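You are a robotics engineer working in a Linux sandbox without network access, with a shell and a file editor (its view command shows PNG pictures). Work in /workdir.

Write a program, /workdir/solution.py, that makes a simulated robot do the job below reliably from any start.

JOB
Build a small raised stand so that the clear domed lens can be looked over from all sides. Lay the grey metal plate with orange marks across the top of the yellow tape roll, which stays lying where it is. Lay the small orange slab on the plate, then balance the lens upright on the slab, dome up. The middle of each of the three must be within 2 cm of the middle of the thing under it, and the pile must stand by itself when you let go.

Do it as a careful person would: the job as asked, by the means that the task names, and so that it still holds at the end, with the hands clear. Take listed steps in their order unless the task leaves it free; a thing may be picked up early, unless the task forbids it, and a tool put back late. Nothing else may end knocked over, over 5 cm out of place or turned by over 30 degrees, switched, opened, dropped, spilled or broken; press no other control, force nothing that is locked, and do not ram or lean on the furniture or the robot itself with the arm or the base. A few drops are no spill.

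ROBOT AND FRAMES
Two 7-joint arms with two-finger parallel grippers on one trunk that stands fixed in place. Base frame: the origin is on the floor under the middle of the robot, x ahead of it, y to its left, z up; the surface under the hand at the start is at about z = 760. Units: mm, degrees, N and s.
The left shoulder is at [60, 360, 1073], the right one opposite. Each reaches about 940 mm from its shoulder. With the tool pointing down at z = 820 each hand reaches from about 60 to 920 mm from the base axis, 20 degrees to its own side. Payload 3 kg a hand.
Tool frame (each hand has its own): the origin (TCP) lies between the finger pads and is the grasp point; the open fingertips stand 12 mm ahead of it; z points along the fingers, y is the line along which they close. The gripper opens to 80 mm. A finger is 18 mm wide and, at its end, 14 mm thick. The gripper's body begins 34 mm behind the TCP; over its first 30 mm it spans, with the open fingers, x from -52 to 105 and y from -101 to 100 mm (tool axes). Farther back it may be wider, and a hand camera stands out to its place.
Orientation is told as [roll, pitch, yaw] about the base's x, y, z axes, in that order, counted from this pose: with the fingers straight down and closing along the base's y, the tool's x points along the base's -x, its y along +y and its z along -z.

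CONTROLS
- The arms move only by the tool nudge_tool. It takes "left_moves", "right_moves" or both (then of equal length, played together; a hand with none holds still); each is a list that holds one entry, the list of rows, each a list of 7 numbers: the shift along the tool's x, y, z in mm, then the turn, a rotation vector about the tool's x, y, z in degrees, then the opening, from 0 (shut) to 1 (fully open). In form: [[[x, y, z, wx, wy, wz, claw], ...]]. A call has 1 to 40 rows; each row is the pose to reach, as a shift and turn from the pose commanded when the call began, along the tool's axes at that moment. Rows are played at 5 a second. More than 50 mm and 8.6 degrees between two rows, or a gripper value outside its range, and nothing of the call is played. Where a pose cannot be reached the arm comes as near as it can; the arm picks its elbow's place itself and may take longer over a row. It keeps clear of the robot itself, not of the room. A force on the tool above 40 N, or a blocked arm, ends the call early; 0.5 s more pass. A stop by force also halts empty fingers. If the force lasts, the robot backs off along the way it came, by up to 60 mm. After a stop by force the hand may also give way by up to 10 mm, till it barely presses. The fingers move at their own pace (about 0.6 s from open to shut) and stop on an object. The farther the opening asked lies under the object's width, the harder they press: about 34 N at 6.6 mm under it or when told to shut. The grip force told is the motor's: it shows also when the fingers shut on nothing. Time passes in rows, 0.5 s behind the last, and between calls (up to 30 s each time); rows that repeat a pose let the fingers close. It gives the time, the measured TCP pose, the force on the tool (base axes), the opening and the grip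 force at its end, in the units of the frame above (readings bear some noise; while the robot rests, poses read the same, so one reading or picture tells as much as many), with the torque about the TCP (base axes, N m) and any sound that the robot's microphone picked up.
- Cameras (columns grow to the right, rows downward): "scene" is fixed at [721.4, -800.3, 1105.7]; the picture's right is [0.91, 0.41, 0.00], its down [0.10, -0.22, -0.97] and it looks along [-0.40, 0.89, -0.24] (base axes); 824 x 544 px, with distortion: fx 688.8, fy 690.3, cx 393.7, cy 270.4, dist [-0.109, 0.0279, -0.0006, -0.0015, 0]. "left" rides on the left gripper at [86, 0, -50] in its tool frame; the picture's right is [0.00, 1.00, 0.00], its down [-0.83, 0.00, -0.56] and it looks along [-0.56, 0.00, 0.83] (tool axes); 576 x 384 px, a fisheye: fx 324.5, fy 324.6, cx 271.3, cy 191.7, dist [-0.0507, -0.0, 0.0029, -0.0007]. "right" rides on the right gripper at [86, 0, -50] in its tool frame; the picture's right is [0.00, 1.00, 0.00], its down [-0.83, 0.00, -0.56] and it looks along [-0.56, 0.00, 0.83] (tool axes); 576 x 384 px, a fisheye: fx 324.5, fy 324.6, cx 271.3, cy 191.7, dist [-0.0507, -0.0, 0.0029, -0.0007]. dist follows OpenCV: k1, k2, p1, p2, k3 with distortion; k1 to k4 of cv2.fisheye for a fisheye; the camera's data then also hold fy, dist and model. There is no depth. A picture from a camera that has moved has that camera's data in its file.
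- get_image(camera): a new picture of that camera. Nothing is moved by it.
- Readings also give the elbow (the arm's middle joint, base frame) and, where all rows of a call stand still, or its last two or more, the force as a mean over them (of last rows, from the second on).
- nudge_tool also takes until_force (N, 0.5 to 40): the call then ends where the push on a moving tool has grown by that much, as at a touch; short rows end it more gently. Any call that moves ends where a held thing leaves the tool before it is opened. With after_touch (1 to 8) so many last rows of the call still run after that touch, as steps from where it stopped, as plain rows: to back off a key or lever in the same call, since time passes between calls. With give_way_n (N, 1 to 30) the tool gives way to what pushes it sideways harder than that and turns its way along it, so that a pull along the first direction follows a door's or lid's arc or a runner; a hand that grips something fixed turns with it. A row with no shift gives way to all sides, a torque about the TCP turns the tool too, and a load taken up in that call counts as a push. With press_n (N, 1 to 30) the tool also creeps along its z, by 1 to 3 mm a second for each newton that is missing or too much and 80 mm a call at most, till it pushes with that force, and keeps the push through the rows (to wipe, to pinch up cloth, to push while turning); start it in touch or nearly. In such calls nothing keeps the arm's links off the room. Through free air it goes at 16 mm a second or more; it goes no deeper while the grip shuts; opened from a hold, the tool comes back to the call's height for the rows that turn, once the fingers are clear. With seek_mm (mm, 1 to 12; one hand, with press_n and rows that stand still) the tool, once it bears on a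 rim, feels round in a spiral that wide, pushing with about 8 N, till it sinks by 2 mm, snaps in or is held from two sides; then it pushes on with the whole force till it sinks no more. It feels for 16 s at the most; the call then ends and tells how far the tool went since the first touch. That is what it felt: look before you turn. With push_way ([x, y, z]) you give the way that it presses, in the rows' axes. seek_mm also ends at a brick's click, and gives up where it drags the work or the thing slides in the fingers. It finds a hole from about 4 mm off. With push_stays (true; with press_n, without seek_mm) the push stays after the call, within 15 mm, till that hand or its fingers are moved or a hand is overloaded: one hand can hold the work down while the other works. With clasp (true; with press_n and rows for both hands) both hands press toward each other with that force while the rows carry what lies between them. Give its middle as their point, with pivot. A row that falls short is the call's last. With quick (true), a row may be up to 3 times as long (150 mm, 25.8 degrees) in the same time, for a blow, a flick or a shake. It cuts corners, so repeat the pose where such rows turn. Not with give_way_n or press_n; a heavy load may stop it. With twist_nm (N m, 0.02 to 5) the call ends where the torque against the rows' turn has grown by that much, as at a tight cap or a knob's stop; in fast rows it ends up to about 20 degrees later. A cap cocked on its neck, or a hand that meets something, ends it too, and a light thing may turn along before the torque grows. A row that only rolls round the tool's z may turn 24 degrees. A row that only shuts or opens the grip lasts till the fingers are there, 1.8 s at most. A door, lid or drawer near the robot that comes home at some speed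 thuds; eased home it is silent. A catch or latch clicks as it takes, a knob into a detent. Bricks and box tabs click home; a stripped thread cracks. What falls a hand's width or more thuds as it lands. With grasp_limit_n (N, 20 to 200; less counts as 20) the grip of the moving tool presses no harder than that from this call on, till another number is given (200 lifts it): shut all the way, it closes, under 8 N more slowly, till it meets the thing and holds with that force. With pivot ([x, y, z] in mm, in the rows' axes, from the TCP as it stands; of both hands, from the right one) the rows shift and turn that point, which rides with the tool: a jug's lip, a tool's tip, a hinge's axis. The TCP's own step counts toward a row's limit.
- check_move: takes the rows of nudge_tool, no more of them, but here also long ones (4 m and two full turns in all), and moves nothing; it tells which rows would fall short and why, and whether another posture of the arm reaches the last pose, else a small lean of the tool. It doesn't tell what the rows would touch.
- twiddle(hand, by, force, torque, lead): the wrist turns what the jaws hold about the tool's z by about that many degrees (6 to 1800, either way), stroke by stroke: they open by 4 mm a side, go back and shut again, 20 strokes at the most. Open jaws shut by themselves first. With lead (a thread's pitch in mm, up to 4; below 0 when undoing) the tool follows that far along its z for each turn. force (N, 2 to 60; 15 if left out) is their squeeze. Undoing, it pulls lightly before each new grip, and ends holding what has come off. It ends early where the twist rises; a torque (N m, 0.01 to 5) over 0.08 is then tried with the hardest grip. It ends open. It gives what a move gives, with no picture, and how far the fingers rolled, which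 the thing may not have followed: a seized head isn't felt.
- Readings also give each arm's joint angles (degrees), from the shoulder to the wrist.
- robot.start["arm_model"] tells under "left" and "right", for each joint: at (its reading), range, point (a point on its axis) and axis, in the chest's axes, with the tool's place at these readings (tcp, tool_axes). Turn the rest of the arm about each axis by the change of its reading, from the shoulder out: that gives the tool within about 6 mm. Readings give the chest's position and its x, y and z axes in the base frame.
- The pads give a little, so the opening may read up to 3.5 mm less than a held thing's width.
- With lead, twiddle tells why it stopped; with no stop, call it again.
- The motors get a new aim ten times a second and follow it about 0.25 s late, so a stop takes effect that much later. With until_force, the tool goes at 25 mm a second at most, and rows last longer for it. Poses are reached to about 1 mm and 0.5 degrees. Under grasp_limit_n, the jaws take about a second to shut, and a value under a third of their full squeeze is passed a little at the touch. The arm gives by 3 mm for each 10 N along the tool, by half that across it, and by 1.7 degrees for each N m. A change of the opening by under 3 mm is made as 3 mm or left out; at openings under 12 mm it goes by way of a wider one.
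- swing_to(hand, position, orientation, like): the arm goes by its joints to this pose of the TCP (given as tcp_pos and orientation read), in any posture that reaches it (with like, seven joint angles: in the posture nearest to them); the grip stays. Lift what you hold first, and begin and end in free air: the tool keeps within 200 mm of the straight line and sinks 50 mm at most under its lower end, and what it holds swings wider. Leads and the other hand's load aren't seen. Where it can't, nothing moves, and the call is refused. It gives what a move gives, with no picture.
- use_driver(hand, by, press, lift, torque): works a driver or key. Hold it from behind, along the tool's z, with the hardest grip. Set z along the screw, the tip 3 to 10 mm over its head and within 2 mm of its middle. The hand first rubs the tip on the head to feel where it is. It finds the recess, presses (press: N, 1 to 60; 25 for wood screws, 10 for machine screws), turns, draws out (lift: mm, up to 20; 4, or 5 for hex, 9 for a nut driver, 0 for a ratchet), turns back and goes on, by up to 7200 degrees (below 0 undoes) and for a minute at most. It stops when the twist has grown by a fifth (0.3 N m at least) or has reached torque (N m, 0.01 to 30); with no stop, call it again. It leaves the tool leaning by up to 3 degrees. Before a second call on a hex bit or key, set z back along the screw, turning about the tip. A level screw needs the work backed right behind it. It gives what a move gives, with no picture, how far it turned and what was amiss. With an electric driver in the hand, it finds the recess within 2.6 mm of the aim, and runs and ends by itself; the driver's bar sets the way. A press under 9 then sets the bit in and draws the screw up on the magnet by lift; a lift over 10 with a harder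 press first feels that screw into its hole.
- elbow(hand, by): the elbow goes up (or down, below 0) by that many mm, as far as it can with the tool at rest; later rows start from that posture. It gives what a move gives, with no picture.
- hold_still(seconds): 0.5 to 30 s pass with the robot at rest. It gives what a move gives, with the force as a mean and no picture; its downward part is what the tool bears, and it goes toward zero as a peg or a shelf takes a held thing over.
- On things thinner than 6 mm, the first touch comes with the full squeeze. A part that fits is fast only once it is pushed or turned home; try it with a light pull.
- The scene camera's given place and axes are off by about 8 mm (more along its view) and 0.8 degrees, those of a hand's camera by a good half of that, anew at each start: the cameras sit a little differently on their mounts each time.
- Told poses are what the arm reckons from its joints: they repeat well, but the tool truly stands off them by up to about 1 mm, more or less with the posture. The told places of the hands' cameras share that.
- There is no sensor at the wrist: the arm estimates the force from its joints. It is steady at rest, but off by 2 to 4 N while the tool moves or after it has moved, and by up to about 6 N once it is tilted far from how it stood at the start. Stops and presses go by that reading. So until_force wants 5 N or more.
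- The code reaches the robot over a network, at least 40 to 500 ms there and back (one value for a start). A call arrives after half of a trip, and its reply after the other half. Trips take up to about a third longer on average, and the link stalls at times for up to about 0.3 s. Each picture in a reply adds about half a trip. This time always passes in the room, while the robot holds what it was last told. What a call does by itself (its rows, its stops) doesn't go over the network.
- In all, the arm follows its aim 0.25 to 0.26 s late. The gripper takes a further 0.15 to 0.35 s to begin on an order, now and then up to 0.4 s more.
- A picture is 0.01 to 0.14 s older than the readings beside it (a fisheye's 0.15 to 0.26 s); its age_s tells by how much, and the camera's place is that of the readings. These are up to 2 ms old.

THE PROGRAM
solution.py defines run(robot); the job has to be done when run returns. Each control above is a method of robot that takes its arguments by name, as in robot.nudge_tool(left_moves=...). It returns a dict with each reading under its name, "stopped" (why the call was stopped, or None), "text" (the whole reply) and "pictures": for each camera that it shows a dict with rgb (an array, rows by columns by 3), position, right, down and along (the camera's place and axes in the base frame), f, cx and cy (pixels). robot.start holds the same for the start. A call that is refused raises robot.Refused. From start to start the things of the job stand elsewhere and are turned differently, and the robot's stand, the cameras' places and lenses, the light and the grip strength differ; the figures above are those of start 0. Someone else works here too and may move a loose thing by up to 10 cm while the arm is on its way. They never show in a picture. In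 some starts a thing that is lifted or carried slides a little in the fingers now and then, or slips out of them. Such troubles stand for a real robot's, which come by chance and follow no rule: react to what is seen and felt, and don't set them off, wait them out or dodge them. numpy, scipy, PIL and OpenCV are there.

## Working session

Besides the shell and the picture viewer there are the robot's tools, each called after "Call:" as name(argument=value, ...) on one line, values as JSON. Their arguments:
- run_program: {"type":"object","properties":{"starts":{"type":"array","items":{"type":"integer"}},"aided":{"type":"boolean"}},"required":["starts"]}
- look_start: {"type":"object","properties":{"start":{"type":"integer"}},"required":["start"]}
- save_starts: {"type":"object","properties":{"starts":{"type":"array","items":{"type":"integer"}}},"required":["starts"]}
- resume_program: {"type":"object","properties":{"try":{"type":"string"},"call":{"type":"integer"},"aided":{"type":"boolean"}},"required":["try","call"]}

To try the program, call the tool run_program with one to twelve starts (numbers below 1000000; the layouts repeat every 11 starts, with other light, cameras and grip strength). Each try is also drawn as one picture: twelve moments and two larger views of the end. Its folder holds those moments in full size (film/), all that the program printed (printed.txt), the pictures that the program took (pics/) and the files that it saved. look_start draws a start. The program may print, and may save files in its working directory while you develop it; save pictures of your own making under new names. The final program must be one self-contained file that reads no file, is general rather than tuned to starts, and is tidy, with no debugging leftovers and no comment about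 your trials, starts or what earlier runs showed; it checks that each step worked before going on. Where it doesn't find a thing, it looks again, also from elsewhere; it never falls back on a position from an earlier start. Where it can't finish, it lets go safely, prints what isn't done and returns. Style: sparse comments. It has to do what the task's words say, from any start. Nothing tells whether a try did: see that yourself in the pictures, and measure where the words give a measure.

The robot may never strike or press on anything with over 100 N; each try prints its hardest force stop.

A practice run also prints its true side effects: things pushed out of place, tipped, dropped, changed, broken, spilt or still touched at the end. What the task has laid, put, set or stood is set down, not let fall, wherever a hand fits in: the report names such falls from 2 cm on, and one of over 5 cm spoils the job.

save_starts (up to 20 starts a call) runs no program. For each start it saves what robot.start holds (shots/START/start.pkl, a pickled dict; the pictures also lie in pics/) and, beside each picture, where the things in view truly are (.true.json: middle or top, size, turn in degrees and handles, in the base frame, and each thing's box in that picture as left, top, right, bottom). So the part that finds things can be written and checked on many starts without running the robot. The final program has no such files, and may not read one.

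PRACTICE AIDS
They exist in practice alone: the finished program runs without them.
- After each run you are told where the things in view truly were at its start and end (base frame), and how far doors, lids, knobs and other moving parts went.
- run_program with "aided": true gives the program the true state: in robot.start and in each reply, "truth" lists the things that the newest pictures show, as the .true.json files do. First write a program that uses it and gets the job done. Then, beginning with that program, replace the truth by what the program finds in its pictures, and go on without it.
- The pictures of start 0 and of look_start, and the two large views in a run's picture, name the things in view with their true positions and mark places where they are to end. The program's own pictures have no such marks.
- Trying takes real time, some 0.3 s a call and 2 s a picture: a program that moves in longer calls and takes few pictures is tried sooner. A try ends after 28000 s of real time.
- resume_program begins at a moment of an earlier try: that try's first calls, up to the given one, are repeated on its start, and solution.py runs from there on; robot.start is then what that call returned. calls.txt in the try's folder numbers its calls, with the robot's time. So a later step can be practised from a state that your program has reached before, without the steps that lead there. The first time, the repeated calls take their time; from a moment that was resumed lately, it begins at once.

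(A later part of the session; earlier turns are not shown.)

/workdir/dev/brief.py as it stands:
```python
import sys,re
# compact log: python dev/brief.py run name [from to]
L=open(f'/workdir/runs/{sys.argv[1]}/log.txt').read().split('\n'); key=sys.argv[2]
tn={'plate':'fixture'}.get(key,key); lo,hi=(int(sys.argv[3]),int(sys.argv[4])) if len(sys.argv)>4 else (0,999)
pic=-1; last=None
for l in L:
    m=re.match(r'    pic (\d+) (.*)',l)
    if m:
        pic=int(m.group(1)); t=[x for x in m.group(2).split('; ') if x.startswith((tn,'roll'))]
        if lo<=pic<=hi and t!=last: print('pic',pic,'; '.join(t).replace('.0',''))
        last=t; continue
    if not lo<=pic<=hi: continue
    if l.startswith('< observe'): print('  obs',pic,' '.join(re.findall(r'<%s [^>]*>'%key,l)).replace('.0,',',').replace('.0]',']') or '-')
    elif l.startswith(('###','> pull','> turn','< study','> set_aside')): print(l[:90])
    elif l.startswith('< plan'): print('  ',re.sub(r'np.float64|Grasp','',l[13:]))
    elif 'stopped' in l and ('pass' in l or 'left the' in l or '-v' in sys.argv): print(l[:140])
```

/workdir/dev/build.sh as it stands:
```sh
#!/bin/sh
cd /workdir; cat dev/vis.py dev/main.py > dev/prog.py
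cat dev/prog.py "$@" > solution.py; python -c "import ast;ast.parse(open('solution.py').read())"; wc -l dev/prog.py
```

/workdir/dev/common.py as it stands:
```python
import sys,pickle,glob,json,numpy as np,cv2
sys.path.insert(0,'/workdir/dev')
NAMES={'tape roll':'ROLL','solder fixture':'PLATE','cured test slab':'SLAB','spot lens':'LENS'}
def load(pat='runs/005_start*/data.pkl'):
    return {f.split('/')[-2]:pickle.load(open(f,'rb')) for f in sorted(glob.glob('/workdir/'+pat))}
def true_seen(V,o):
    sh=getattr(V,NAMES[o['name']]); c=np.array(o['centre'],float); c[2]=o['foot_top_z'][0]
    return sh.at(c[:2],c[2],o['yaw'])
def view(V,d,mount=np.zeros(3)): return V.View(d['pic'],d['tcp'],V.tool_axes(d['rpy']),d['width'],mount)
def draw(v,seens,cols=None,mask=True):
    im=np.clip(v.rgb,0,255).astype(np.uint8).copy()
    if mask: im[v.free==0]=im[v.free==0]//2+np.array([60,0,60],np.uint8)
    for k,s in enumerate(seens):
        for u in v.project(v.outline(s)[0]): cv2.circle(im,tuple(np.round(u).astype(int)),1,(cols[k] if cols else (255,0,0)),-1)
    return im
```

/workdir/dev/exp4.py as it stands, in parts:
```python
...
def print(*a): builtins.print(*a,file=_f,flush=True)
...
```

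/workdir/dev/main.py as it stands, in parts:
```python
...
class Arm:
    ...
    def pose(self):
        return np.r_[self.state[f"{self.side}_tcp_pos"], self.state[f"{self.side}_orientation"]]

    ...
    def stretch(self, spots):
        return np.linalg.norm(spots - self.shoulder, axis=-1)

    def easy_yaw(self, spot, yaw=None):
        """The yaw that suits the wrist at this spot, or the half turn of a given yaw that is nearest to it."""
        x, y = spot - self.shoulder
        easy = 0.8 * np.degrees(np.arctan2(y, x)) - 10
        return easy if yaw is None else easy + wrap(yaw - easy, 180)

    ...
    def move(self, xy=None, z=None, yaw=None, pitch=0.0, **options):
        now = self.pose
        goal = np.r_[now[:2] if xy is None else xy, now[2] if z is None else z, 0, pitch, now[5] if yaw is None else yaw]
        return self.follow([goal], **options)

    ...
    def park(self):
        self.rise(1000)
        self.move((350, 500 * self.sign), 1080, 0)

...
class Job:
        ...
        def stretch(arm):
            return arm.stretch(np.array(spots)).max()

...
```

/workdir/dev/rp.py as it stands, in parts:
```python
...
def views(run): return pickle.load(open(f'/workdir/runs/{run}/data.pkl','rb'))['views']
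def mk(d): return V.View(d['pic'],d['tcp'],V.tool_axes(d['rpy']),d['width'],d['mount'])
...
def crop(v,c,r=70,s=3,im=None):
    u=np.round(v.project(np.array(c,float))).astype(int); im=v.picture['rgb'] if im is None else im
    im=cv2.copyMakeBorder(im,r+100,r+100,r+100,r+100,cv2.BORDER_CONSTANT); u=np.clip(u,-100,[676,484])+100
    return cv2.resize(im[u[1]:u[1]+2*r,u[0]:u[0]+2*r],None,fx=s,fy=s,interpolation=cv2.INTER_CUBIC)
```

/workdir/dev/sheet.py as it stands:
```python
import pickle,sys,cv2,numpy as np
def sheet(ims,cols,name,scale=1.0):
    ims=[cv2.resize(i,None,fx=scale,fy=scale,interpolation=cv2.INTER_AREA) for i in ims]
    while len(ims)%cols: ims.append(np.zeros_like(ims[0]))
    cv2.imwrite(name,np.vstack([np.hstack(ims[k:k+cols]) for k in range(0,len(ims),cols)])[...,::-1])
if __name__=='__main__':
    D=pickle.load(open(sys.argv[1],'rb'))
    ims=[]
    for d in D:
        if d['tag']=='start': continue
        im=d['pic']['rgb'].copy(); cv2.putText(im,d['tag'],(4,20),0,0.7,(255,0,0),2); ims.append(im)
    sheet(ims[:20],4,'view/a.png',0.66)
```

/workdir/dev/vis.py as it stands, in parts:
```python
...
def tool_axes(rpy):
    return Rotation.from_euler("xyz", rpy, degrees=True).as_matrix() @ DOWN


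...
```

```bash
cd /workdir && sed -n '270,300p' runs/018_start50/log.txt | cut -c1-150 | sed 's/fixture.*lens/lens/'; echo == 51; grep "passed" runs/018_start5[12]/log.txt | cut -c1-330; echo == 52; python dev/brief.py 018_start52 slab 10 24 | cut -c1-130;  python dev/brief.py 018_start52 lens 24 50 | cut -c1-130 | head -40; echo == 54;  python dev/brief.py 018_start54 slab 13 22 | cut -c1-130
```

```text
> carry [<lens [370.0, -10.5, 760.0] y0 l0d0 s0.98 v1.00>, [384.3, -160.3], 45.754465171002614]
    t233.0 l [369.7, -11.0, 796.4, 0.2, 0.1, -49.8] w39.9 F[0.6, 0.1, -0.6] 
    t235.0 l [375.6, -112.5, 811.0, -0.4, -0.2, -21.0] w39.9 F[0.2, -0.5, -0.7] 
> let_go []
    t239.8 l [376.6, -110.5, 774.3, -0.4, -0.2, -21.1] w39.9 F[1.5, 0.2, 1.2] 
    t240.6 l [376.5, -110.4, 774.3, -0.4, -0.2, -21.1] w39.9 F[1.5, 0.2, 1.2] 
    t242.0 l [376.6, -110.4, 774.3, -0.4, -0.2, -21.1] w51.1 F[1.5, 0.2, 1.3] 
    t244.2 l [375.9, -110.0, 889.2, -0.4, -0.2, -21.0] w51.1 F[-0.1, 0.1, 0.1] 
> observe [left, [410.4, -195.8], tape roll]
    t245.5 l [377.6, -111.5, 889.3, -0.4, -0.2, -21.6] w80.1 F[1.8, 0.8, -1.6] 
    pic 35 lens [377.0, -110.0, 770
< observe [view, {<lens [375.9, -111.6, 760.0] y29 l0d0 s0.96 v1.00>, <slab [409.2, -196.7, 786.0] y1 l0d0 s0.99 v1.00>, <plate [408.3, -198.2, 774.0]
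> observe [left, [375.6, -112.5], lens]
    t247.9 l [377.7, -110.7, 890.1, -0.3, -0.2, -38.2] w80.1 F[-0.2, -1.3, -1.5] 
    pic 36 lens [377.0, -110.0, 770
< observe [view, {<lens [375.8, -111.9, 760.0] y29 l0d0 s0.97 v1.00>, <slab [409.3, -196.8, 786.0] y1 l0d0 s0.98 v1.00>, <plate [408.6, -198.2, 774.0]
> pick [view, <lens [375.8, -111.9, 760.0] y29 l0d0 s0.97 v1.00>]
> plan_grasp [view, <lens [375.8, -111.9, 760.0] y29 l0d0 s0.97 v1.00>]
< plan_grasp Grasp(turn=100, width=42, gap=10, slide=0, height=-3)
    t250.2 l [379.3, -109.3, 858.7, -0.1, 0.1, -44.0] w61.9 F[0.0, 0.6, -1.4] 
> let_go []
    t251.2 l [379.0, -109.3, 890.5, -0.2, 0.1, -44.0] w61.9 F[1.5, 0.5, -0.9] 
> observe [left, [375.8, -111.9], lens]
    t252.2 l [378.5, -110.2, 890.3, 0.2, -0.3, -49.9] w80.1 F[-1.2, 0.7, -1.1] 
    pic 37 lens [377.0, -110.0, 770
< observe [view, {<lens [375.2, -111.7, 760.0] y29 l0d0 s0.94 v1.00>, <slab [408.9, -196.3, 786.0] y1 l0d0 s0.98 v1.00>, <plate [407.8, -197.8, 774.0]
> pick [view, <lens [375.2, -111.7, 760.0] y29 l0d0 s0.94 v1.00>]
> plan_grasp [view, <lens [375.2, -111.7, 760.0] y29 l0d0 s0.94 v1.00>]
< plan_grasp Grasp(turn=100, width=42, gap=10, slide=0, height=-3)
    t255.0 l [374.4, -111.3, 828.8, -0.4, 0.1, -51.0] w61.9 F[-1.2, 0.3, -1.5] 
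    pic 38 lens [377.0, -110.0, 770
== 51
runs/018_start51/log.txt:    t153.0 l [368.4, 376.3, 772.2, 0.0, -0.1, -10.3] w62.0 F[0.6, 0.5, 1.6] stopped in row 7 (left hand): the force on the tool passed i
runs/018_start52/log.txt:    t289.2 r [371.4, -181.2, 772.1, 0.0, 0.0, 22.3] w39.3 F[0.2, -0.1, -1.7] stopped in row 14 (right hand): the force on the tool passed
== 52
> set_aside [<plate [379.9, 25.8, 768.6] y-3 l12d-176 s0.97 v1.00>, [378.7, 25.7]]
pic 11 roll [448, 13, 767] y-75 t0; slab [424, 128, 768] y40 t0
  obs 11 <slab [424.5, 127.8, 760] y40 l0d0 s1.00 v0.35>
  obs 12 -
   (turn=0, width=60, gap=10, slide=(0.0), height=3)
pic 15 roll [448, 12, 767] y-75 t0; slab [424, 128, 768] y40 t0
  obs 15 <slab [424.5, 127.8, 760] y40 l0d0 s0.96 v0.40>
  obs 16 <slab [423.8, 128.1, 760] y39 l0d0 s0.99 v1.00>
   (turn=0, width=36, gap=10, slide=(0.0), height=3)
### DROP slab 35 92
pic 18 roll [448, 12, 767] y-75 t0; slab [448, 68, 778] y3 t90
  obs 18 -
  obs 19 <slab [447.6, 76, 778.1] y5 l90d-87 s0.99 v1.00>
< study <slab [448.4, 60.0, 777.9] y3 l90d93 s0.99 v1.00>
   (turn=90, width=50, gap=10, slide=(0.0), height=3)
> set_aside [<slab [448.4, 59.9, 777.9] y2 l90d92 s0.99 v1.00>, [448.0, 67.9]]
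pic 22 roll [448, 12, 767] y-75 t0; slab [412, 184, 768] y-23 t0
  obs 22 -
  obs 23 <slab [412.4, 185.1, 760] y-24 l0d0 s0.98 v1.00>
   (turn=90, width=50, gap=10, slide=(0.0), height=3)
### DROP slab 49 76
### DROP slab 49 76
  obs 25 <lens [305.5, -3.7, 760] y-0 l0d0 s0.97 v0.56>
  obs 26 <lens [305.2, -4.5, 760] y-0 l0d0 s0.99 v0.65>
   (turn=0, width=36, gap=6, slide=(0.0), height=3)
  obs 29 <lens [305.6, -4.8, 760] y-0 l0d0 s0.97 v0.56>
  obs 30 <lens [304.4, -5.9, 760] y-0 l0d0 s1.00 v1.00>
   (turn=120, width=42, gap=10, slide=0, height=-3)
### DROP lens 54 -143
pic 32 roll [448, 12, 767] y-75 t0; lens [382, -85, 772] y128 t134
  obs 32 <lens [379.1, -90.4, 779.9] y118 l135d64 s0.85 v1.00>
  obs 33 <lens [379.3, -91, 779.9] y118 l135d64 s0.98 v1.00>
< study <lens [379.4, -91.7, 779.5] y28 l132d65 s0.99 v1.00>
   (turn=40, width=42, gap=10, slide=0, height=-3)
> set_aside [<lens [379.8, -91.4, 779.5] y28 l132d65 s0.98 v1.00>, [380.4, -90.1]]
pic 36 roll [448, 12, 767] y-75 t0; lens [371, -183, 770] y120 t164
  obs 36 <lens [368.2, -177.5, 780.7] y83 l166d-35 s0.91 v1.00>
  obs 37 <lens [369.3, -181.2, 780.7] y83 l166d-35 s1.00 v1.00>
< study <lens [369.3, -180.7, 781.1] y170 l166d-53 s1.00 v1.00>
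   (turn=140, width=42, gap=10, slide=0, height=-3)
> set_aside [<lens [368.4, -179.1, 781.1] y170 l166d-53 s0.99 v1.00>, [368.7, -179.5]]
> turn_over [<lens [480.1, 0.2, 833.9] y170 l166d-53 s0.99 v1.00>]
    t289.2 r [371.4, -181.2, 772.1, 0.0, 0.0, 22.3] w39.3 F[0.2, -0.1, -1.7] stopped in row 14 (right hand): the force on the tool
pic 40 roll [448, 12, 767] y-75 t0; lens [372, -182, 770] y121 t0
  obs 40 -
  obs 41 <lens [371.4, -184.7, 760] y0 l0d0 s0.87 v1.00>
   (turn=10, width=42, gap=10, slide=0, height=-3)
### DROP lens 45 -113
pic 43 roll [448, 12, 767] y-75 t0; lens [440, -33, 783] y61 t56
  obs 43 -
  obs 48 -
== 54
  obs 14 -
  obs 15 -
   (turn=0, width=60, gap=10, slide=(0.0), height=3)
pic 18 roll [577, -29, 767] y-79 t0; slab [564, 95, 768] y6 t0
  obs 18 <slab [562.9, 94.1, 760] y6 l0d0 s0.99 v0.64>
  obs 19 <slab [562.4, 93.9, 760] y6 l0d0 s1.00 v1.00>
   (turn=0, width=36, gap=10, slide=(0.0), height=3)
### DROP slab 58 115
pic 21 roll [578, -29, 767] y-79 t0; slab [553, 25, 775] y3 t26
  obs 21 <slab [552.4, 20.2, 768.4] y3 l28d92 s0.99 v1.00>
```

```bash
cd /workdir && cat > /tmp/c.py <<'EOF'
import sys; sys.path.insert(0,'/workdir/dev')
from rp import *
ims=[]
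for run,k,n in [('018_start52',43,'spot lens'),('018_start54',21,'cured test slab'),('018_start51',22,'cured test slab'),('018_start51',15,'cured test slab'),('018_start50',25,'spot lens'),('018_start51',37,'spot lens')]:
    d=views(run)[k]; v=mk(d); ims.append(crop(v,d['truth'][n]['centre'],r=75,s=2.4))
sheet(ims,3,'view/a.png')
EOF
python /tmp/c.py; grep -n "" runs/018_start50/calls.txt | awk '$2>228 && $2<240'
```

```text
153:153 228.5 s nudge_tool
154:154 230.3 s nudge_tool
155:155 231.9 s nudge_tool
156:156 233.0 s nudge_tool
157:157 235.0 s nudge_tool
158:158 239.8 s nudge_tool
```

View /workdir/view/a.png

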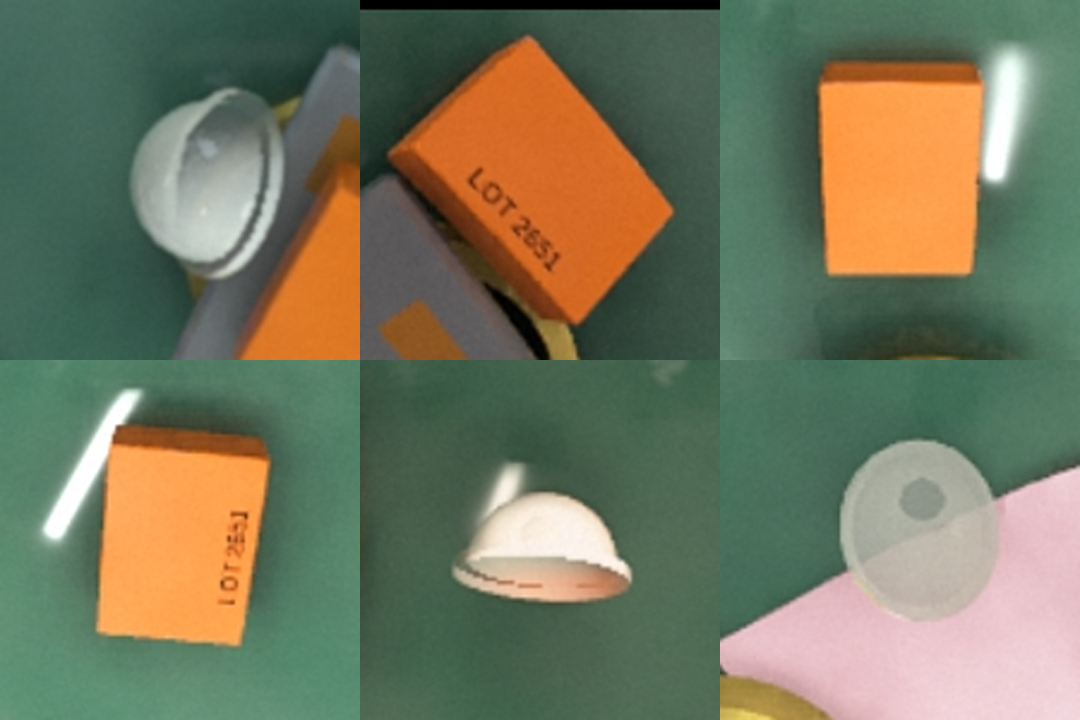

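```bash
cd /workdir && cat > dev/exp6.py <<'EOF'


def run(robot):
    robot.start.setdefault("arm_model", {s: {"point": [[60, y, 1073]]} for s, y in (("left", 360), ("right", -360))})
    a = Arm(robot, "left"); a.shut = True
    def show(tag): print(tag, np.round(a.pose), a.state["left_joint angles"], a.state["left_elbow"], a.state["right_tcp_pos"])
    show("start")
    back = tool_axes(a.pose[3:]).T
    rows = [[*back @ (np.array([384, y, 827]) - a.pose[:3]), *Rotation.from_matrix(back @ tool_axes([0, 0, -4])).as_rotvec(True), 0] for y in (-60, -110, -160)]
    print(robot.check_move(left_moves=[[[float(v) for v in r] for r in rows]])["text"])
    print(a.move((384, -160), 827, -4)); show("short"); print(a.state["text"][:400])
EOF
dev/build.sh dev/exp6.py; python - <<'EOF'
import pickle
s=pickle.load(open('/workdir/shots/0/start.pkl','rb'))
print({k:s['arm_model']['left'][k] for k in ('range','point')}, s.keys())
EOF
```

```text
904 dev/prog.py
{'range': [[-164.0, 164.0], [-99.0, 99.0], [-164.0, 164.0], [6.0, 174.0], [-164.0, 164.0], [-33.0, 179.0], [-209.0, 119.0]], 'point': [[60.0, 360.0, 0.0], [60.0, 360.0, 0.0], [107.8, 351.7, 312.2], [186.5, 330.3, 299.6], [535.8, 233.8, 148.2], [535.8, 233.8, 148.2], [620.6, 210.1, 41.2]]} dict_keys(['stopped', 'text', 't', 'left_tcp_pos', 'left_orientation', 'left_wrist_force', 'left_torque', 'left_grip_width', 'left_grip_force', 'left_joint angles', 'left_elbow', 'right_tcp_pos', 'right_orientation', 'right_wrist_force', 'right_torque', 'right_grip_width', 'right_grip_force', 'right_joint angles', 'right_elbow', 'chest position', 'chest axes', 'pictures', 'arm_model'])
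```

Call:
resume_program(try="018_start50", call=156)

```text
start 50: the program ran to its end; ended at 235 s after 2 calls; force stops 0; side effects: lens is still touched; picture: runs/019_start50/film.png
truly, at the start (base frame, mm): solder fixture middle [299.0, -114.0, 766.0], turned -180.0 degrees; tape roll middle [412.0, -196.0, 767.0], turned 57.0 degrees; cured test slab middle [390.0, -106.0, 768.0], turned -180.0 degrees; spot lens middle [288.0, 64.0, 770.0], turned 80.0 degrees; wiping cloth middle [594.0, -191.0, 763.0], its own corners [[591.0, -75.0, 761.0], [486.0, -236.0, 761.0], [604.0, -305.0, 761.0], [697.0, -157.0, 761.0]], 95% lying open; wiping cloth middle [486.0, 339.0, 761.0], its own corners [[460.0, 470.0, 761.0], [362.0, 299.0, 761.0], [508.0, 214.0, 761.0], [606.0, 384.0, 761.0]], 100% lying open; plunger can dish middle [936.0, -476.0, 942.0], slid to -0.0 (shut 0.0, open 14.0); neon strip middle [502.0, 303.0, 769.0], turned -112.0 degrees; neon offcut middle [661.0, 278.0, 763.0]; neon strip middle [524.0, 299.0, 769.0], turned -111.0 degrees
truly, at the end (base frame, mm): solder fixture middle [409.0, -196.0, 780.0], turned -178.0 degrees; tape roll middle [412.0, -196.0, 767.0], turned 56.0 degrees; cured test slab middle [411.0, -196.0, 794.0], turned -178.0 degrees; spot lens middle [380.0, -111.0, 815.0], turned 4.0 degrees; wiping cloth middle [594.0, -191.0, 763.0], its own corners [[591.0, -75.0, 761.0], [486.0, -236.0, 761.0], [604.0, -305.0, 761.0], [697.0, -157.0, 761.0]], 95% lying open
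truly, parts that move: plunger can dish slides from 0 (shut) to 14 (open) mm: -0 at the start, -0 to -0 on the way, -0 at the end
start [370. -11. 796.   0.   0. -50.] [148.5, -82.3, -101.8, 132.4, -92.2, 76.3, 50.6] [370.8, 456.0, 1098.8] [349.9, -499.9, 1080.7]
left hand would fall short: row 3 (row 3: joint 1, 2 at its end (1 is at the shoulder); short by 48.0 mm and 0.0 degrees; another posture of the arm reaches the last pose)
the arm fell short
short [ 379. -112.  818.   -0.   -0.  -19.] [163.6, -98.5, -92.1, 116.6, -98.6, 91.5, 81.6] [382.9, 369.0, 1023.0] [349.8, -499.9, 1080.7]
t: 234.9
left_tcp_pos: [379.3, -111.6, 817.6]
left_orientation: [-0.4, -0.2, -18.6]
left_wrist_force: [0.3, -0.2, -0.4]
left_torque: [0.03, 0.02, 0.04]
left_grip_width: 39.9
left_grip_force: 28.1
left_joint angles: [163.6, -98.5, -92.1, 116.6, -98.6, 91.5, 81.6]
left_elbow: [382.9, 369.0, 1023.0]
left hand out of reach, approached as far as the arm can: row 5 (row 5: joint 1, 2 at its end (1 is at
```

```bash
cd /workdir && cat > dev/exp6.py <<'EOF'


def run(robot):
    L, R = Arm(robot, "left"), Arm(robot, "right")
    L.park(); R.park()
    a = L; a.move((480, 220), 890, -20)
    back = tool_axes(a.pose[3:]).T
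    for x in (200, 260, 330, 420, 520):
        line = ""
        for y in range(300, -400, -60):
            s = np.array([x, y]); e = a.easy_yaw(s); ch = ""
            for dy in (-80, 0, 80):
                rows = [[*back @ (np.array([x, y, z]) - a.pose[:3]), *Rotation.from_matrix(back @ tool_axes([0, 0, e + d])).as_rotvec(True), 1] for z, d in ((890, 0), (830, dy), (772, dy))]
                t = robot.check_move(left_moves=[[[float(v) for v in r] for r in rows]])["text"]
                ch += "." if "short" not in t else "j" if "joint" in t else "X"
            line += f"{ch} " if a.stretch(s) < 770 else ""
        print(x, line)
    def show(a, tag): print(tag, a.side, np.round(a.pose), a.state[a.side + "_joint angles"], a.state[a.side + "_elbow"])
    for a in (L, R):
        home = robot.start[a.side + "_joint angles"]
        for spin in (70, -20):
            for pos, ori in (([480, 0, 960], [0, 0, 0]), ([480, 60 * a.sign, 960], [-90 * a.sign, spin, 0])):
                a.state = robot.swing_to(hand=a.side, position=[float(v) for v in pos], orientation=[float(v) for v in ori], like=home); show(a, f"swing {a.state['t']}")
        a.state = robot.swing_to(hand=a.side, position=[350, 500 * float(a.sign), 1080], orientation=[0, 0, 0], like=home); show(a, "park")
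EOF
dev/build.sh dev/exp6.py
```

```text
904 dev/prog.py
```

Call:
run_program(starts=[4], aided=true)

```text
start 4: the program ran to its end; ended at 81 s after 195 calls; force stops 0; side effects: none; picture: runs/020_start4/film.png
truly, at the start (base frame, mm): solder fixture middle [452.0, -228.0, 766.0], turned -180.0 degrees; tape roll middle [761.0, 41.0, 767.0], turned 15.0 degrees; cured test slab middle [482.0, -135.0, 768.0], turned -51.0 degrees; spot lens middle [437.0, 71.0, 770.0], turned 155.0 degrees; neon offcut middle [761.0, 328.0, 763.0]; wiping cloth middle [586.0, 389.0, 761.0], its own corners [[560.0, 520.0, 761.0], [462.0, 349.0, 761.0], [608.0, 264.0, 761.0], [706.0, 434.0, 761.0]], 100% lying open; neon strip middle [624.0, 349.0, 769.0], turned -111.0 degrees; neon strip middle [602.0, 353.0, 769.0], turned -112.0 degrees; neon offcut middle [771.0, 406.0, 766.0]; neon strip middle [587.0, 376.0, 769.0], turned -113.0 degrees; neon strip middle [621.0, 397.0, 784.0], turned -94.0 degrees; neon strip middle [564.0, 381.0, 769.0], turned -115.0 degrees; wiping cloth middle [694.0, -141.0, 763.0], its own corners [[691.0, -25.0, 761.0], [586.0, -186.0, 761.0], [704.0, -255.0, 761.0], [797.0, -107.0, 761.0]], 95% lying open; neon strip middle [591.0, 400.0, 784.0], turned -97.0 degrees; neon strip middle [562.0, 404.0, 784.0], turned -99.0 degrees; neon strip middle [550.0, 404.0, 769.0], turned -116.0 degrees
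truly, at the end (base frame, mm): solder fixture middle [452.0, -228.0, 766.0], turned -180.0 degrees; tape roll middle [761.0, 41.0, 767.0], turned 15.0 degrees; cured test slab middle [482.0, -135.0, 768.0], turned -51.0 degrees; spot lens middle [437.0, 71.0, 770.0], turned 155.0 degrees; neon strip middle [562.0, 404.0, 784.0], turned -99.0 degrees; neon strip middle [527.0, 409.0, 769.0], turned -117.0 degrees; neon strip middle [591.0, 400.0, 784.0], turned -97.0 degrees; neon strip middle [550.0, 404.0, 769.0], turned -116.0 degrees; neon strip middle [564.0, 381.0, 769.0], turned -115.0 degrees; neon strip middle [621.0, 397.0, 784.0], turned -94.0 degrees; wiping cloth middle [586.0, 389.0, 761.0], its own corners [[560.0, 520.0, 761.0], [462.0, 349.0, 761.0], [608.0, 264.0, 761.0], [706.0, 434.0, 761.0]], 100% lying open; neon strip middle [587.0, 376.0, 769.0], turned -113.0 degrees; neon strip middle [602.0, 353.0, 769.0], turned -112.0 degrees; neon strip middle [624.0, 349.0, 769.0], turned -111.0 degrees
200 jjj jjj jjj j.. ... ... ... ... ... .X. XXX XXX 
260 jjj jjj ... ... ... ... ... ... ... ... ... ..X 
330 ... ... ... ... ... ... ... ... ... ... ... XXX 
420 ... ... ... ... ... ... ... ... ... ... ... 
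520 ... ... ... ... ... ... ... ... ... ... 
swing 46.6 left [479.  -0. 960.   0.   0.   0.] [37.1, 9.0, 3.6, 124.8, -0.7, 46.3, 41.2] [160.9, 276.9, 1372.0]
swing 50.1 left [480.  60. 960. -90.  70.  -1.] [-53.3, 39.6, 68.8, 139.9, 84.4, 53.0, 2.1] [255.9, 493.9, 1297.9]
swing 53.8 left [480.   0. 960.  -0.   0.   0.] [37.8, 8.8, 2.8, 124.9, -0.4, 46.1, 40.8] [160.1, 277.1, 1373.0]
swing 58.2 left [480.  60. 960. -90. -20.   0.] [-69.8, 94.5, 76.4, 147.7, 3.7, 11.7, -37.9] [243.0, 627.1, 1029.0]
park left [ 350.  500. 1080.    0.    0.   -0.] [-26.0, -42.3, 0.3, 155.5, 0.1, 66.8, -26.0] [-76.1, 293.0, 1362.0]
swing 66.1 right [480.   0. 960.   0.  -0.   0.] [37.8, 8.9, 2.9, 124.8, -0.8, 46.2, 41.0] [160.0, -276.9, 1372.0]
swing 69.6 right [480. -60. 960.  89.  70.  -1.] [-53.6, 39.4, 69.2, 140.1, 84.7, 52.5, 2.2] [253.9, -494.0, 1299.2]
swing 73.3 right [480.  -0. 960.   0.   0.   0.] [36.7, 8.9, 3.9, 124.9, -0.5, 46.1, 40.8] [161.0, -278.1, 1372.9]
swing 77.2 right [480. -60. 960.  90. -20.   0.] [-34.5, 22.8, 48.9, 140.0, 94.4, 69.7, -88.1] [237.1, -407.0, 1342.9]
park right [ 350. -500. 1080.    0.    0.   -0.] [-14.0, -42.8, -10.6, 155.2, -7.7, 67.5, -18.7] [-93.9, -336.9, 1360.1]
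```

```bash
cd /workdir && cat dev/build.sh && cat dev/vis.py
```

```text
#!/bin/sh
cd /workdir; cat dev/vis.py dev/main.py > dev/prog.py
cat dev/prog.py "$@" > solution.py; python -c "import ast;ast.parse(open('solution.py').read())"; wc -l dev/prog.py
"""Stacks plate, slab and lens on the tape roll, guided by the hand cameras and by touch."""
from dataclasses import dataclass, replace
from itertools import product

import cv2
import numpy as np
from scipy.spatial.transform import Rotation

BENCH = 760.0
TIP = 12.0
DOWN = np.diag([-1.0, 1.0, -1.0])
VIEW = 890.0
REACH = 770.0
GRIP_FORCE = 30
EMPTY = 10.0
SURE = 0.7
ROUNDS = 30
MEETING = np.array([480.0, 0.0, 960.0])
LOOKOUTS = [(480, 220, 1090, 30), (650, 220, 1060, 20), (400, 40, 1020, 25), (620, 40, 1020, 10),
            (400, 420, 1020, 25), (620, 420, 1020, 10)]

# A finger as the hand camera sees it, on the tool plane x = 9: (distance out from the pad's face, z).
PAD = np.array([(-1.5, 10.5), (9.5, 10.5), (9.5, -4), (0, -13.5), (-7, -13.5), (-7, -1)])
KNUCKLE = np.array([(9.5, 10.5), (14.5, 10.5), (14.5, -4), (27, -21), (27, -31), (7, -31), (0, -13.5), (9.5, -4)])


def tool_axes(rpy):
    return Rotation.from_euler("xyz", rpy, degrees=True).as_matrix() @ DOWN


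def wrap(angle, period=360.0):
    return (angle + period / 2) % period - period / 2


def heading(angle):
    return np.array([np.cos(np.radians(angle)), np.sin(np.radians(angle))])


def ramp(value, low, high):
    return np.clip((value - low) / (high - low), 0, 1)


def box(xs, ys, zs):
    return np.array([[x, y, z] for x in xs for y in ys for z in zs], float)


def grid(xs, ys):
    return np.stack(np.meshgrid(xs, ys), -1)


def rings(*levels):
    return np.array([[*(r * heading(a)), z] for r, z in levels for a in range(0, 360, 10)])


CELL = 5.0
CELLS = grid(np.arange(150, 950, CELL), np.arange(-700, 700, CELL))


@dataclass(eq=False)
class Shape:
    """A thing's hull, with the height of the level it is gripped at and the leans it may come to rest in."""
    name: str
    points: np.ndarray
    colour: str
    size: tuple
    waist: float
    leans: tuple = ()
    round: bool = False

    @property
    def radius(self):
        return np.linalg.norm(self.points[:, :2], axis=1).max()

    def at(self, xy, z=BENCH, yaw=0.0, lean=(0, 0)):
        """The shape with its middle over a spot and its lowest point at height z."""
        turn = Rotation.from_euler("z", yaw, degrees=True) * Rotation.from_rotvec([*lean, 0], degrees=True)
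        return Seen(self, np.zeros(3), turn).shifted(xy, z)


ROLL = Shape("tape roll", rings((39.3, 0), (39.3, 14)), "yellow", (79, 79, 14), 7, round=True)
PLATE = Shape("plate", np.vstack([box((-45, 45), (-30, 30), (1, 10)), box((-43, 43), (-28, 28), (0, 12))]),
              "pale", (90, 60, 12), 6, (10, 25))
SLAB = Shape("slab", box((-25, 25), (-18, 18), (0, 16)), "orange", (50, 36, 16), 8, (25, 55, 90))
LENS = Shape("lens", rings((21, 0), (21, 2.5), *[(18 * c, 3 + 18 * s) for c, s in map(heading, range(0, 90, 12))]),
             "pale", (42, 42, 21), 2, (25, 135, 165), round=True)
BUMP = Shape("unseen obstacle", rings((5, 0), (5, 40)), "", (10, 10, 40), 20, round=True)
PILE = [ROLL, PLATE, SLAB, LENS]


@dataclass
class Seen:
    """A thing's pose (pos: the middle of its underside) and how well the pictures bear it out."""
    shape: Shape
    pos: np.ndarray
    turn: Rotation
    score: float = 0.0
    visible: float = 0.0

    @property
    def xy(self):
        return self.placed([0, 0, self.shape.waist])[:2]

    @property
    def top(self):
        return self.points()[:, 2].max()

    @property
    def bottom(self):
        return self.points()[:, 2].min()

    @property
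    def yaw(self):
        axes = self.turn.as_matrix()
        return np.degrees(np.arctan2(axes[1, 0] - axes[0, 1], axes[0, 0] + axes[1, 1]))

    @property
    def up(self):
        return self.turn.apply([0, 0, 1])

    @property
    def lean(self):
        return np.degrees(np.arccos(np.clip(self.up[2], -1, 1)))

    @property
    def flat(self):
        return self.lean < 4

    def placed(self, points):
        return self.turn.apply(points) + self.pos

    def points(self):
        return self.placed(self.shape.points)

    def shifted(self, xy, z, yaw=0.0):
        turned = replace(self, turn=Rotation.from_euler("z", yaw, degrees=True) * self.turn)
        return replace(turned, pos=turned.pos + np.r_[xy - turned.xy, z - turned.bottom])

    def distance(self, spots):
        """How far spots of the level plane lie outside the footprint (below 0: inside)."""
        ways = heading(self.yaw + np.arange(0, 360, 15))
        return (spots @ ways - (self.points()[:, :2] @ ways).max(0)).max(-1)


class View:
    """A hand camera's picture with its colour maps."""

    def __init__(self, picture, tcp, axes, opening, mount=np.zeros(3)):
        self.picture, self.tcp, self.axes, self.opening = picture, np.array(tcp, float), axes, opening
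        self.origin = picture["position"] + axes @ mount
        self.frame = np.array([picture["right"], picture["down"], picture["along"]])
        rgb = cv2.GaussianBlur(picture["rgb"].astype(np.float32), (0, 0), 0.7)
        self.free = cv2.erode((rgb.max(2) > 6).astype(np.uint8), np.ones((3, 3), np.uint8))
        for side in (-1, 1):
            for part in (PAD, KNUCKLE):
                self.hide(self.on_finger(side, part + 2 * np.sign(part - part.mean(0))))
        self.rgb = rgb = rgb / self.cast(rgb)
        hue, _, value = cv2.split(cv2.cvtColor(rgb, cv2.COLOR_RGB2HSV))
        sat = (value - rgb.min(2)) / (value + 6)
        self.value = value
        self.maps = {
            "orange": ramp(sat, 0.4, 0.7) * ramp(hue, 4, 10) * ramp(hue, 44, 32),
            "yellow": ramp(sat, 0.22, 0.42) * ramp(hue, 35, 42) * ramp(hue, 85, 62),
            "pale": -1.25 * np.log(np.maximum(sat, 0.05) + 0.06),
            "milky": 1.6 * np.log(rgb.min(2) + 40),
            "grey": ramp(sat, 0.22, 0.13),
            "vivid": ramp(sat, 0.52, 0.68),
            "green": ramp(sat, 0.1, 0.18) * ramp(hue, 95, 115) * ramp(hue, 200, 180),
        }

    def on_finger(self, side, spots):
        y = side * (self.opening / 2 + spots[..., 0])
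        return self.tcp + np.stack([np.full_like(y, 9), y, spots[..., 1]], -1) @ self.axes.T

    def cast(self, rgb):
        """The light's colour, from the white knuckles."""
        spots = grid(np.arange(6.0, 17), np.arange(-19.0, -9))
        white = np.vstack([self.sample(rgb, self.on_finger(side, spots)).reshape(-1, 3) for side in (-1, 1)])
        white = white[(white.max(1) < 250) & (white.min(1) > 0.7 * white.max(1)) & (white.min(1) > 50)]
        if len(white) < 5:
            return np.ones(3, np.float32)
        return np.median(white / white.mean(1, keepdims=True), axis=0)

    def project(self, points):
        p = self.picture
        local = (points - self.origin) @ self.frame.T
        radius = np.hypot(local[..., 0], local[..., 1]) + 1e-9
        angle = np.arctan2(radius, local[..., 2])
        bent = np.minimum(angle, 1.4)
        scale = angle * (1 + sum(k * bent ** (2 * i + 2) for i, k in enumerate(p["dist"]))) / radius
        return np.stack([p["cx"] + p["f"] * scale * local[..., 0], p["cy"] + p["fy"] * scale * local[..., 1]], -1)

    def sample(self, image, points, border=cv2.BORDER_CONSTANT):
        pixels = self.project(points).astype(np.float32)
        return cv2.remap(image.astype(np.float32, copy=False), pixels, None, cv2.INTER_LINEAR, borderMode=border)

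    def hide(self, points, free=None):
        i, j = np.triu_indices(len(points), 1) if len(points) < 20 else (0, 0)
        pixels = self.project(np.vstack([points, (points[i] + points[j]) / 2]))
        cv2.fillConvexPoly(self.free if free is None else free, cv2.convexHull(np.round(pixels).astype(np.int32)), 0)

    def uncovered(self, things):
        free = self.free.copy()
        for thing in things:
            self.hide(thing.placed(thing.shape.points * [1.06, 1.06, 1]), free)
        return free.astype(np.float32)

    def mount_error(self):
        """Where the camera truly sits, relative to its assumed place (tool axes), judged by the open fingers."""
        step, play, corner = 0.25, 22, np.array([-12, -20])
        template = np.full((144, 168), 0.35, np.float32)
        for part, level in ((KNUCKLE, 1), (PAD, 0)):
            cv2.fillPoly(template, [np.round((part - corner) / step).astype(np.int32)], level)
        spots = corner - play + step * grid(*[np.arange(n + 2 * play / step) for n in template.shape[::-1]])
        across, pulls, match = [], [], 1.0
        for side in (-1, 1):
            patch = self.sample(np.log(self.value + 10), self.on_finger(side, spots), cv2.BORDER_REPLICATE)
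            _, peak, _, at = cv2.minMaxLoc(cv2.matchTemplate(patch, template, cv2.TM_CCOEFF_NORMED))
            true = self.on_finger(side, np.array([7.0, -2.0]))
            seeming = self.on_finger(side, np.array([7.0, -2.0]) + np.array(at) * step - play)
            ray = (seeming - self.origin) / np.linalg.norm(seeming - self.origin)
            across.append(np.eye(3) - np.outer(ray, ray))
            pulls.append(across[-1] @ (true - self.origin))
            match = min(match, peak)
        return self.axes.T @ np.linalg.solve(sum(across), sum(pulls)), match

    def pixel(self, seen):
        return np.linalg.norm(seen.pos - self.origin) / self.picture["f"]

    def outline(self, seen, count=72):
        """Points along the thing's silhouette, and their outward directions in the level plane."""
        points = seen.points()
        depth = self.origin[2] - points[:, 2]
        flat = (points[:, :2] - self.origin[:2]) / depth[:, None]
        order = cv2.convexHull((flat * 500).astype(np.float32), returnPoints=False).ravel()
        order = np.r_[order, order[0]]
        edges = np.diff(flat[order], axis=0)
        lengths = np.linalg.norm(edges, axis=1) + 1e-9
        run = np.r_[0, np.cumsum(lengths)]
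        at = (np.arange(count) + 0.5) / count * run[-1]
        edge = np.searchsorted(run, at) - 1
        normals = edges[edge] @ [[0, -1], [1, 0]] / lengths[edge, None]
        return np.stack([np.interp(at, run, column) for column in points[order].T], 1), normals

    def edges(self, seen, span, free):
        """Along the outline: the gap to the nearest colour edge, its strength, and how a change of pose closes it."""
        shape, raised = seen.shape, seen.bottom > BENCH + 20
        points, normals = self.outline(seen)
        step = max(0.25, self.pixel(seen) / 2)
        n = int(np.ceil(span / step))
        offsets = np.arange(-n - 4, n + 5) * step
        probes = points[:, None] + offsets[:, None] * np.c_[normals, np.zeros(len(normals))][:, None]
        clear = cv2.erode(self.sample(free, probes), np.ones((1, 9), np.uint8))[:, 4:-4] > 0.9
        kernel = np.array([[1, 1, 1, 0, 0, 0, -1, -1, -1]], np.float32) / 3
        colours = ["pale", "milky"] if raised and shape is LENS else [shape.colour]
        drop = np.max([cv2.filter2D(self.sample(self.maps[name], probes), -1, kernel) for name in colours], axis=0)
        drop, offsets = drop[:, 4:-4] * clear, offsets[4:-4]
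        best = np.argmax(drop * np.exp(-0.5 * (offsets / span) ** 2), axis=1)
        telling = shown = clear[:, n]
        if raised and seen.flat and shape in (SLAB, LENS):
            # The slab shows no edge against the plate's marks, nor clear glass against its grey.
            alike = self.sample(self.maps["orange" if shape is SLAB else "grey"], probes)[:, n + 8]
            telling = shown & (alike < 0.5)
        rays = points - self.origin
        outward = np.c_[normals, -(normals * rays[:, :2]).sum(1) / rays[:, 2]]
        slope = np.c_[outward, np.radians(np.cross(points - seen.pos, outward))]
        return offsets[best], ramp(drop[np.arange(len(best)), best], 0.15, 0.45), slope, shown, telling

    def fit(self, guess, reach=10.0, behind=(), z_play=0.01, lean_play=0.01, also=()):
        """Draws the outline to the colour edges, in this and any other views; `behind` lists what may cover it."""
        shape, masked = guess.shape, [(view, view.uncovered(behind)) for view in (self, *also)]
        near = max(2.2 if shape is ROLL else 1.5, 1.3 * self.pixel(guess))
        stiffness = 1 / np.array([30, 30, z_play, lean_play, lean_play, lean_play if shape.round else 30])
        moved, seen = np.zeros(6), guess
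        for span in (reach, reach, *np.geomspace(reach, 1.5 * near, 4), near):
            found = [view.edges(seen, span, free) for view, free in masked]
            gap, strength, slope, shown, telling = map(np.concatenate, zip(*found))
            if span == near or np.count_nonzero(strength) < 8:
                break
            change = np.zeros(6)
            for _ in range(3):
                weight = strength / (1 + ((gap - slope @ change) / (0.3 * span)) ** 2) / 3
                change = np.linalg.solve(slope.T * weight @ slope + np.diag(stiffness ** 2),
                                         slope.T * weight @ gap - stiffness ** 2 * moved)
            moved += change
            seen = Seen(shape, seen.pos + change[:3], Rotation.from_rotvec(change[3:], degrees=True) * seen.turn)
        agree = strength * (np.abs(gap) < near) * (1 - 0.25 * (gap / near) ** 2)
        score = agree[telling].sum() / max(telling.sum(), 12) * self.look_of(seen, behind)
        return replace(seen, score=score, visible=shown.mean())

    def fit_leaning(self, near, levels, behind=(), also=()):
        """The best fit among the ways in which the thing may lean or lie overturned on one of the levels."""
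        shape, best = near.shape, []
        leans = [lean * heading(way) for lean in shape.leans for way in range(0, 360, 90)]
        for z in levels:
            fits = [self.fit(shape.at(near.xy, z, near.yaw + turn, lean), 12, behind, 3, 15, also)
                    for lean, turn in product(leans, [0] if shape.round else [0, 90])]
            fits = sorted(fits, key=lambda seen: -seen.score * (shape.round or seen.lean < 100))[:6]
            fits = [self.fit(seen.shifted(seen.xy, z), 5, behind, 1, 10, also) for seen in fits]
            best += [replace(seen, score=seen.score * ramp(abs(seen.bottom - z), 8, 3) * (seen.visible > 0.3))
                     for seen in fits]
        return max(best, key=lambda seen: seen.score)

    def look_of(self, seen, behind=()):
        """From 0 to 1: whether the colours inside the outline are the thing's own."""
        shape = seen.shape
        if shape is ROLL:
            spots = rings((36, 14))
        elif shape.round:
            spots = rings((5, 8), (11, 8), (16, 6))
        else:
            spots = box(*[np.linspace(-0.42, 0.42, 12) * side for side in shape.size[:2]], shape.size[2:])
        spots = seen.placed(spots)[None]
        shown = self.sample(self.uncovered(behind), spots) > 0.9
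        if shown.sum() < 5:
            return 1.0
        share = {name: self.sample(self.maps[name], spots)[shown].mean() for name in self.maps}
        if shape is PLATE:
            unmarked = ramp(share["orange"], 0.03, 0) * ramp(shown.mean(), 0.7, 0.9)
            grey = ramp(share["grey"] + share["orange"], 0.5, 0.8) * ramp(share["grey"], 0.2, 0.5)
            return grey * (1 - 0.3 * unmarked)
        if shape is LENS:
            return ramp(share["green"], 0.7, 0.3) * ramp(share["vivid"], 0.15, 0.05)
        return ramp(share[shape.colour], 0.2, 0.6)

    def search(self, shape, z, middle, radius, behind=(), tries=4):
        """Fits of the shape, standing at height z, to the likeliest spots within a square; the best first."""
        cell = 3.0
        span = np.arange(-radius - 72, radius + 73, cell)
        spots = np.dstack([middle + grid(span, span), np.full((len(span),) * 2, z + 0.6 * shape.size[2])])
        shown = (self.sample(self.uncovered(behind), spots) > 0.9).astype(np.float32)
        colour = self.maps["grey"] + self.maps["orange"] if shape is PLATE else self.maps[shape.colour]
        colour = self.sample(colour, spots) * shown

        def mean(region):
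            kernel = (region / region.sum()).astype(np.float32)
            cover = cv2.filter2D(shown, -1, kernel)
            return cv2.filter2D(colour, -1, kernel) / (cover + 0.01), cover

        yaws, merits = [0] if shape.round else range(0, 180, 15), []
        for yaw in yaws:
            out = shape.at(np.zeros(2), z, yaw).distance(grid(*[np.arange(-24, 25) * cell] * 2))
            inside, cover = mean((out < -1) & (out > (-8 if shape is ROLL else -99)))
            merits.append((inside - mean((out > 3) & (out < 14))[0]) * (cover > 0.4))
        steep = np.linalg.norm(spots[..., :2] - self.origin[:2], axis=2) < 1.6 * (self.origin[2] - z)
        merit = np.max(merits, axis=0) * steep * (np.abs(spots[..., :2] - middle).max(2) <= radius)
        peaks = np.argwhere((merit == cv2.dilate(merit, np.ones((11, 11), np.uint8))) & (merit > 0.15))
        found = []
        for row, column in sorted(peaks, key=lambda peak: -merit[tuple(peak)])[:tries]:
            yaw = yaws[np.argmax([m[row, column] for m in merits])]
            fits = [self.fit(shape.at(spots[row, column, :2], z, yaw + turn), 12, behind)
                    for turn in ([0] if shape.round else [0, 90, -35, 35])]
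            found.append(self.fit(max(fits, key=lambda seen: seen.score), 5, behind))
        return sorted(found, key=lambda seen: -seen.score)
```

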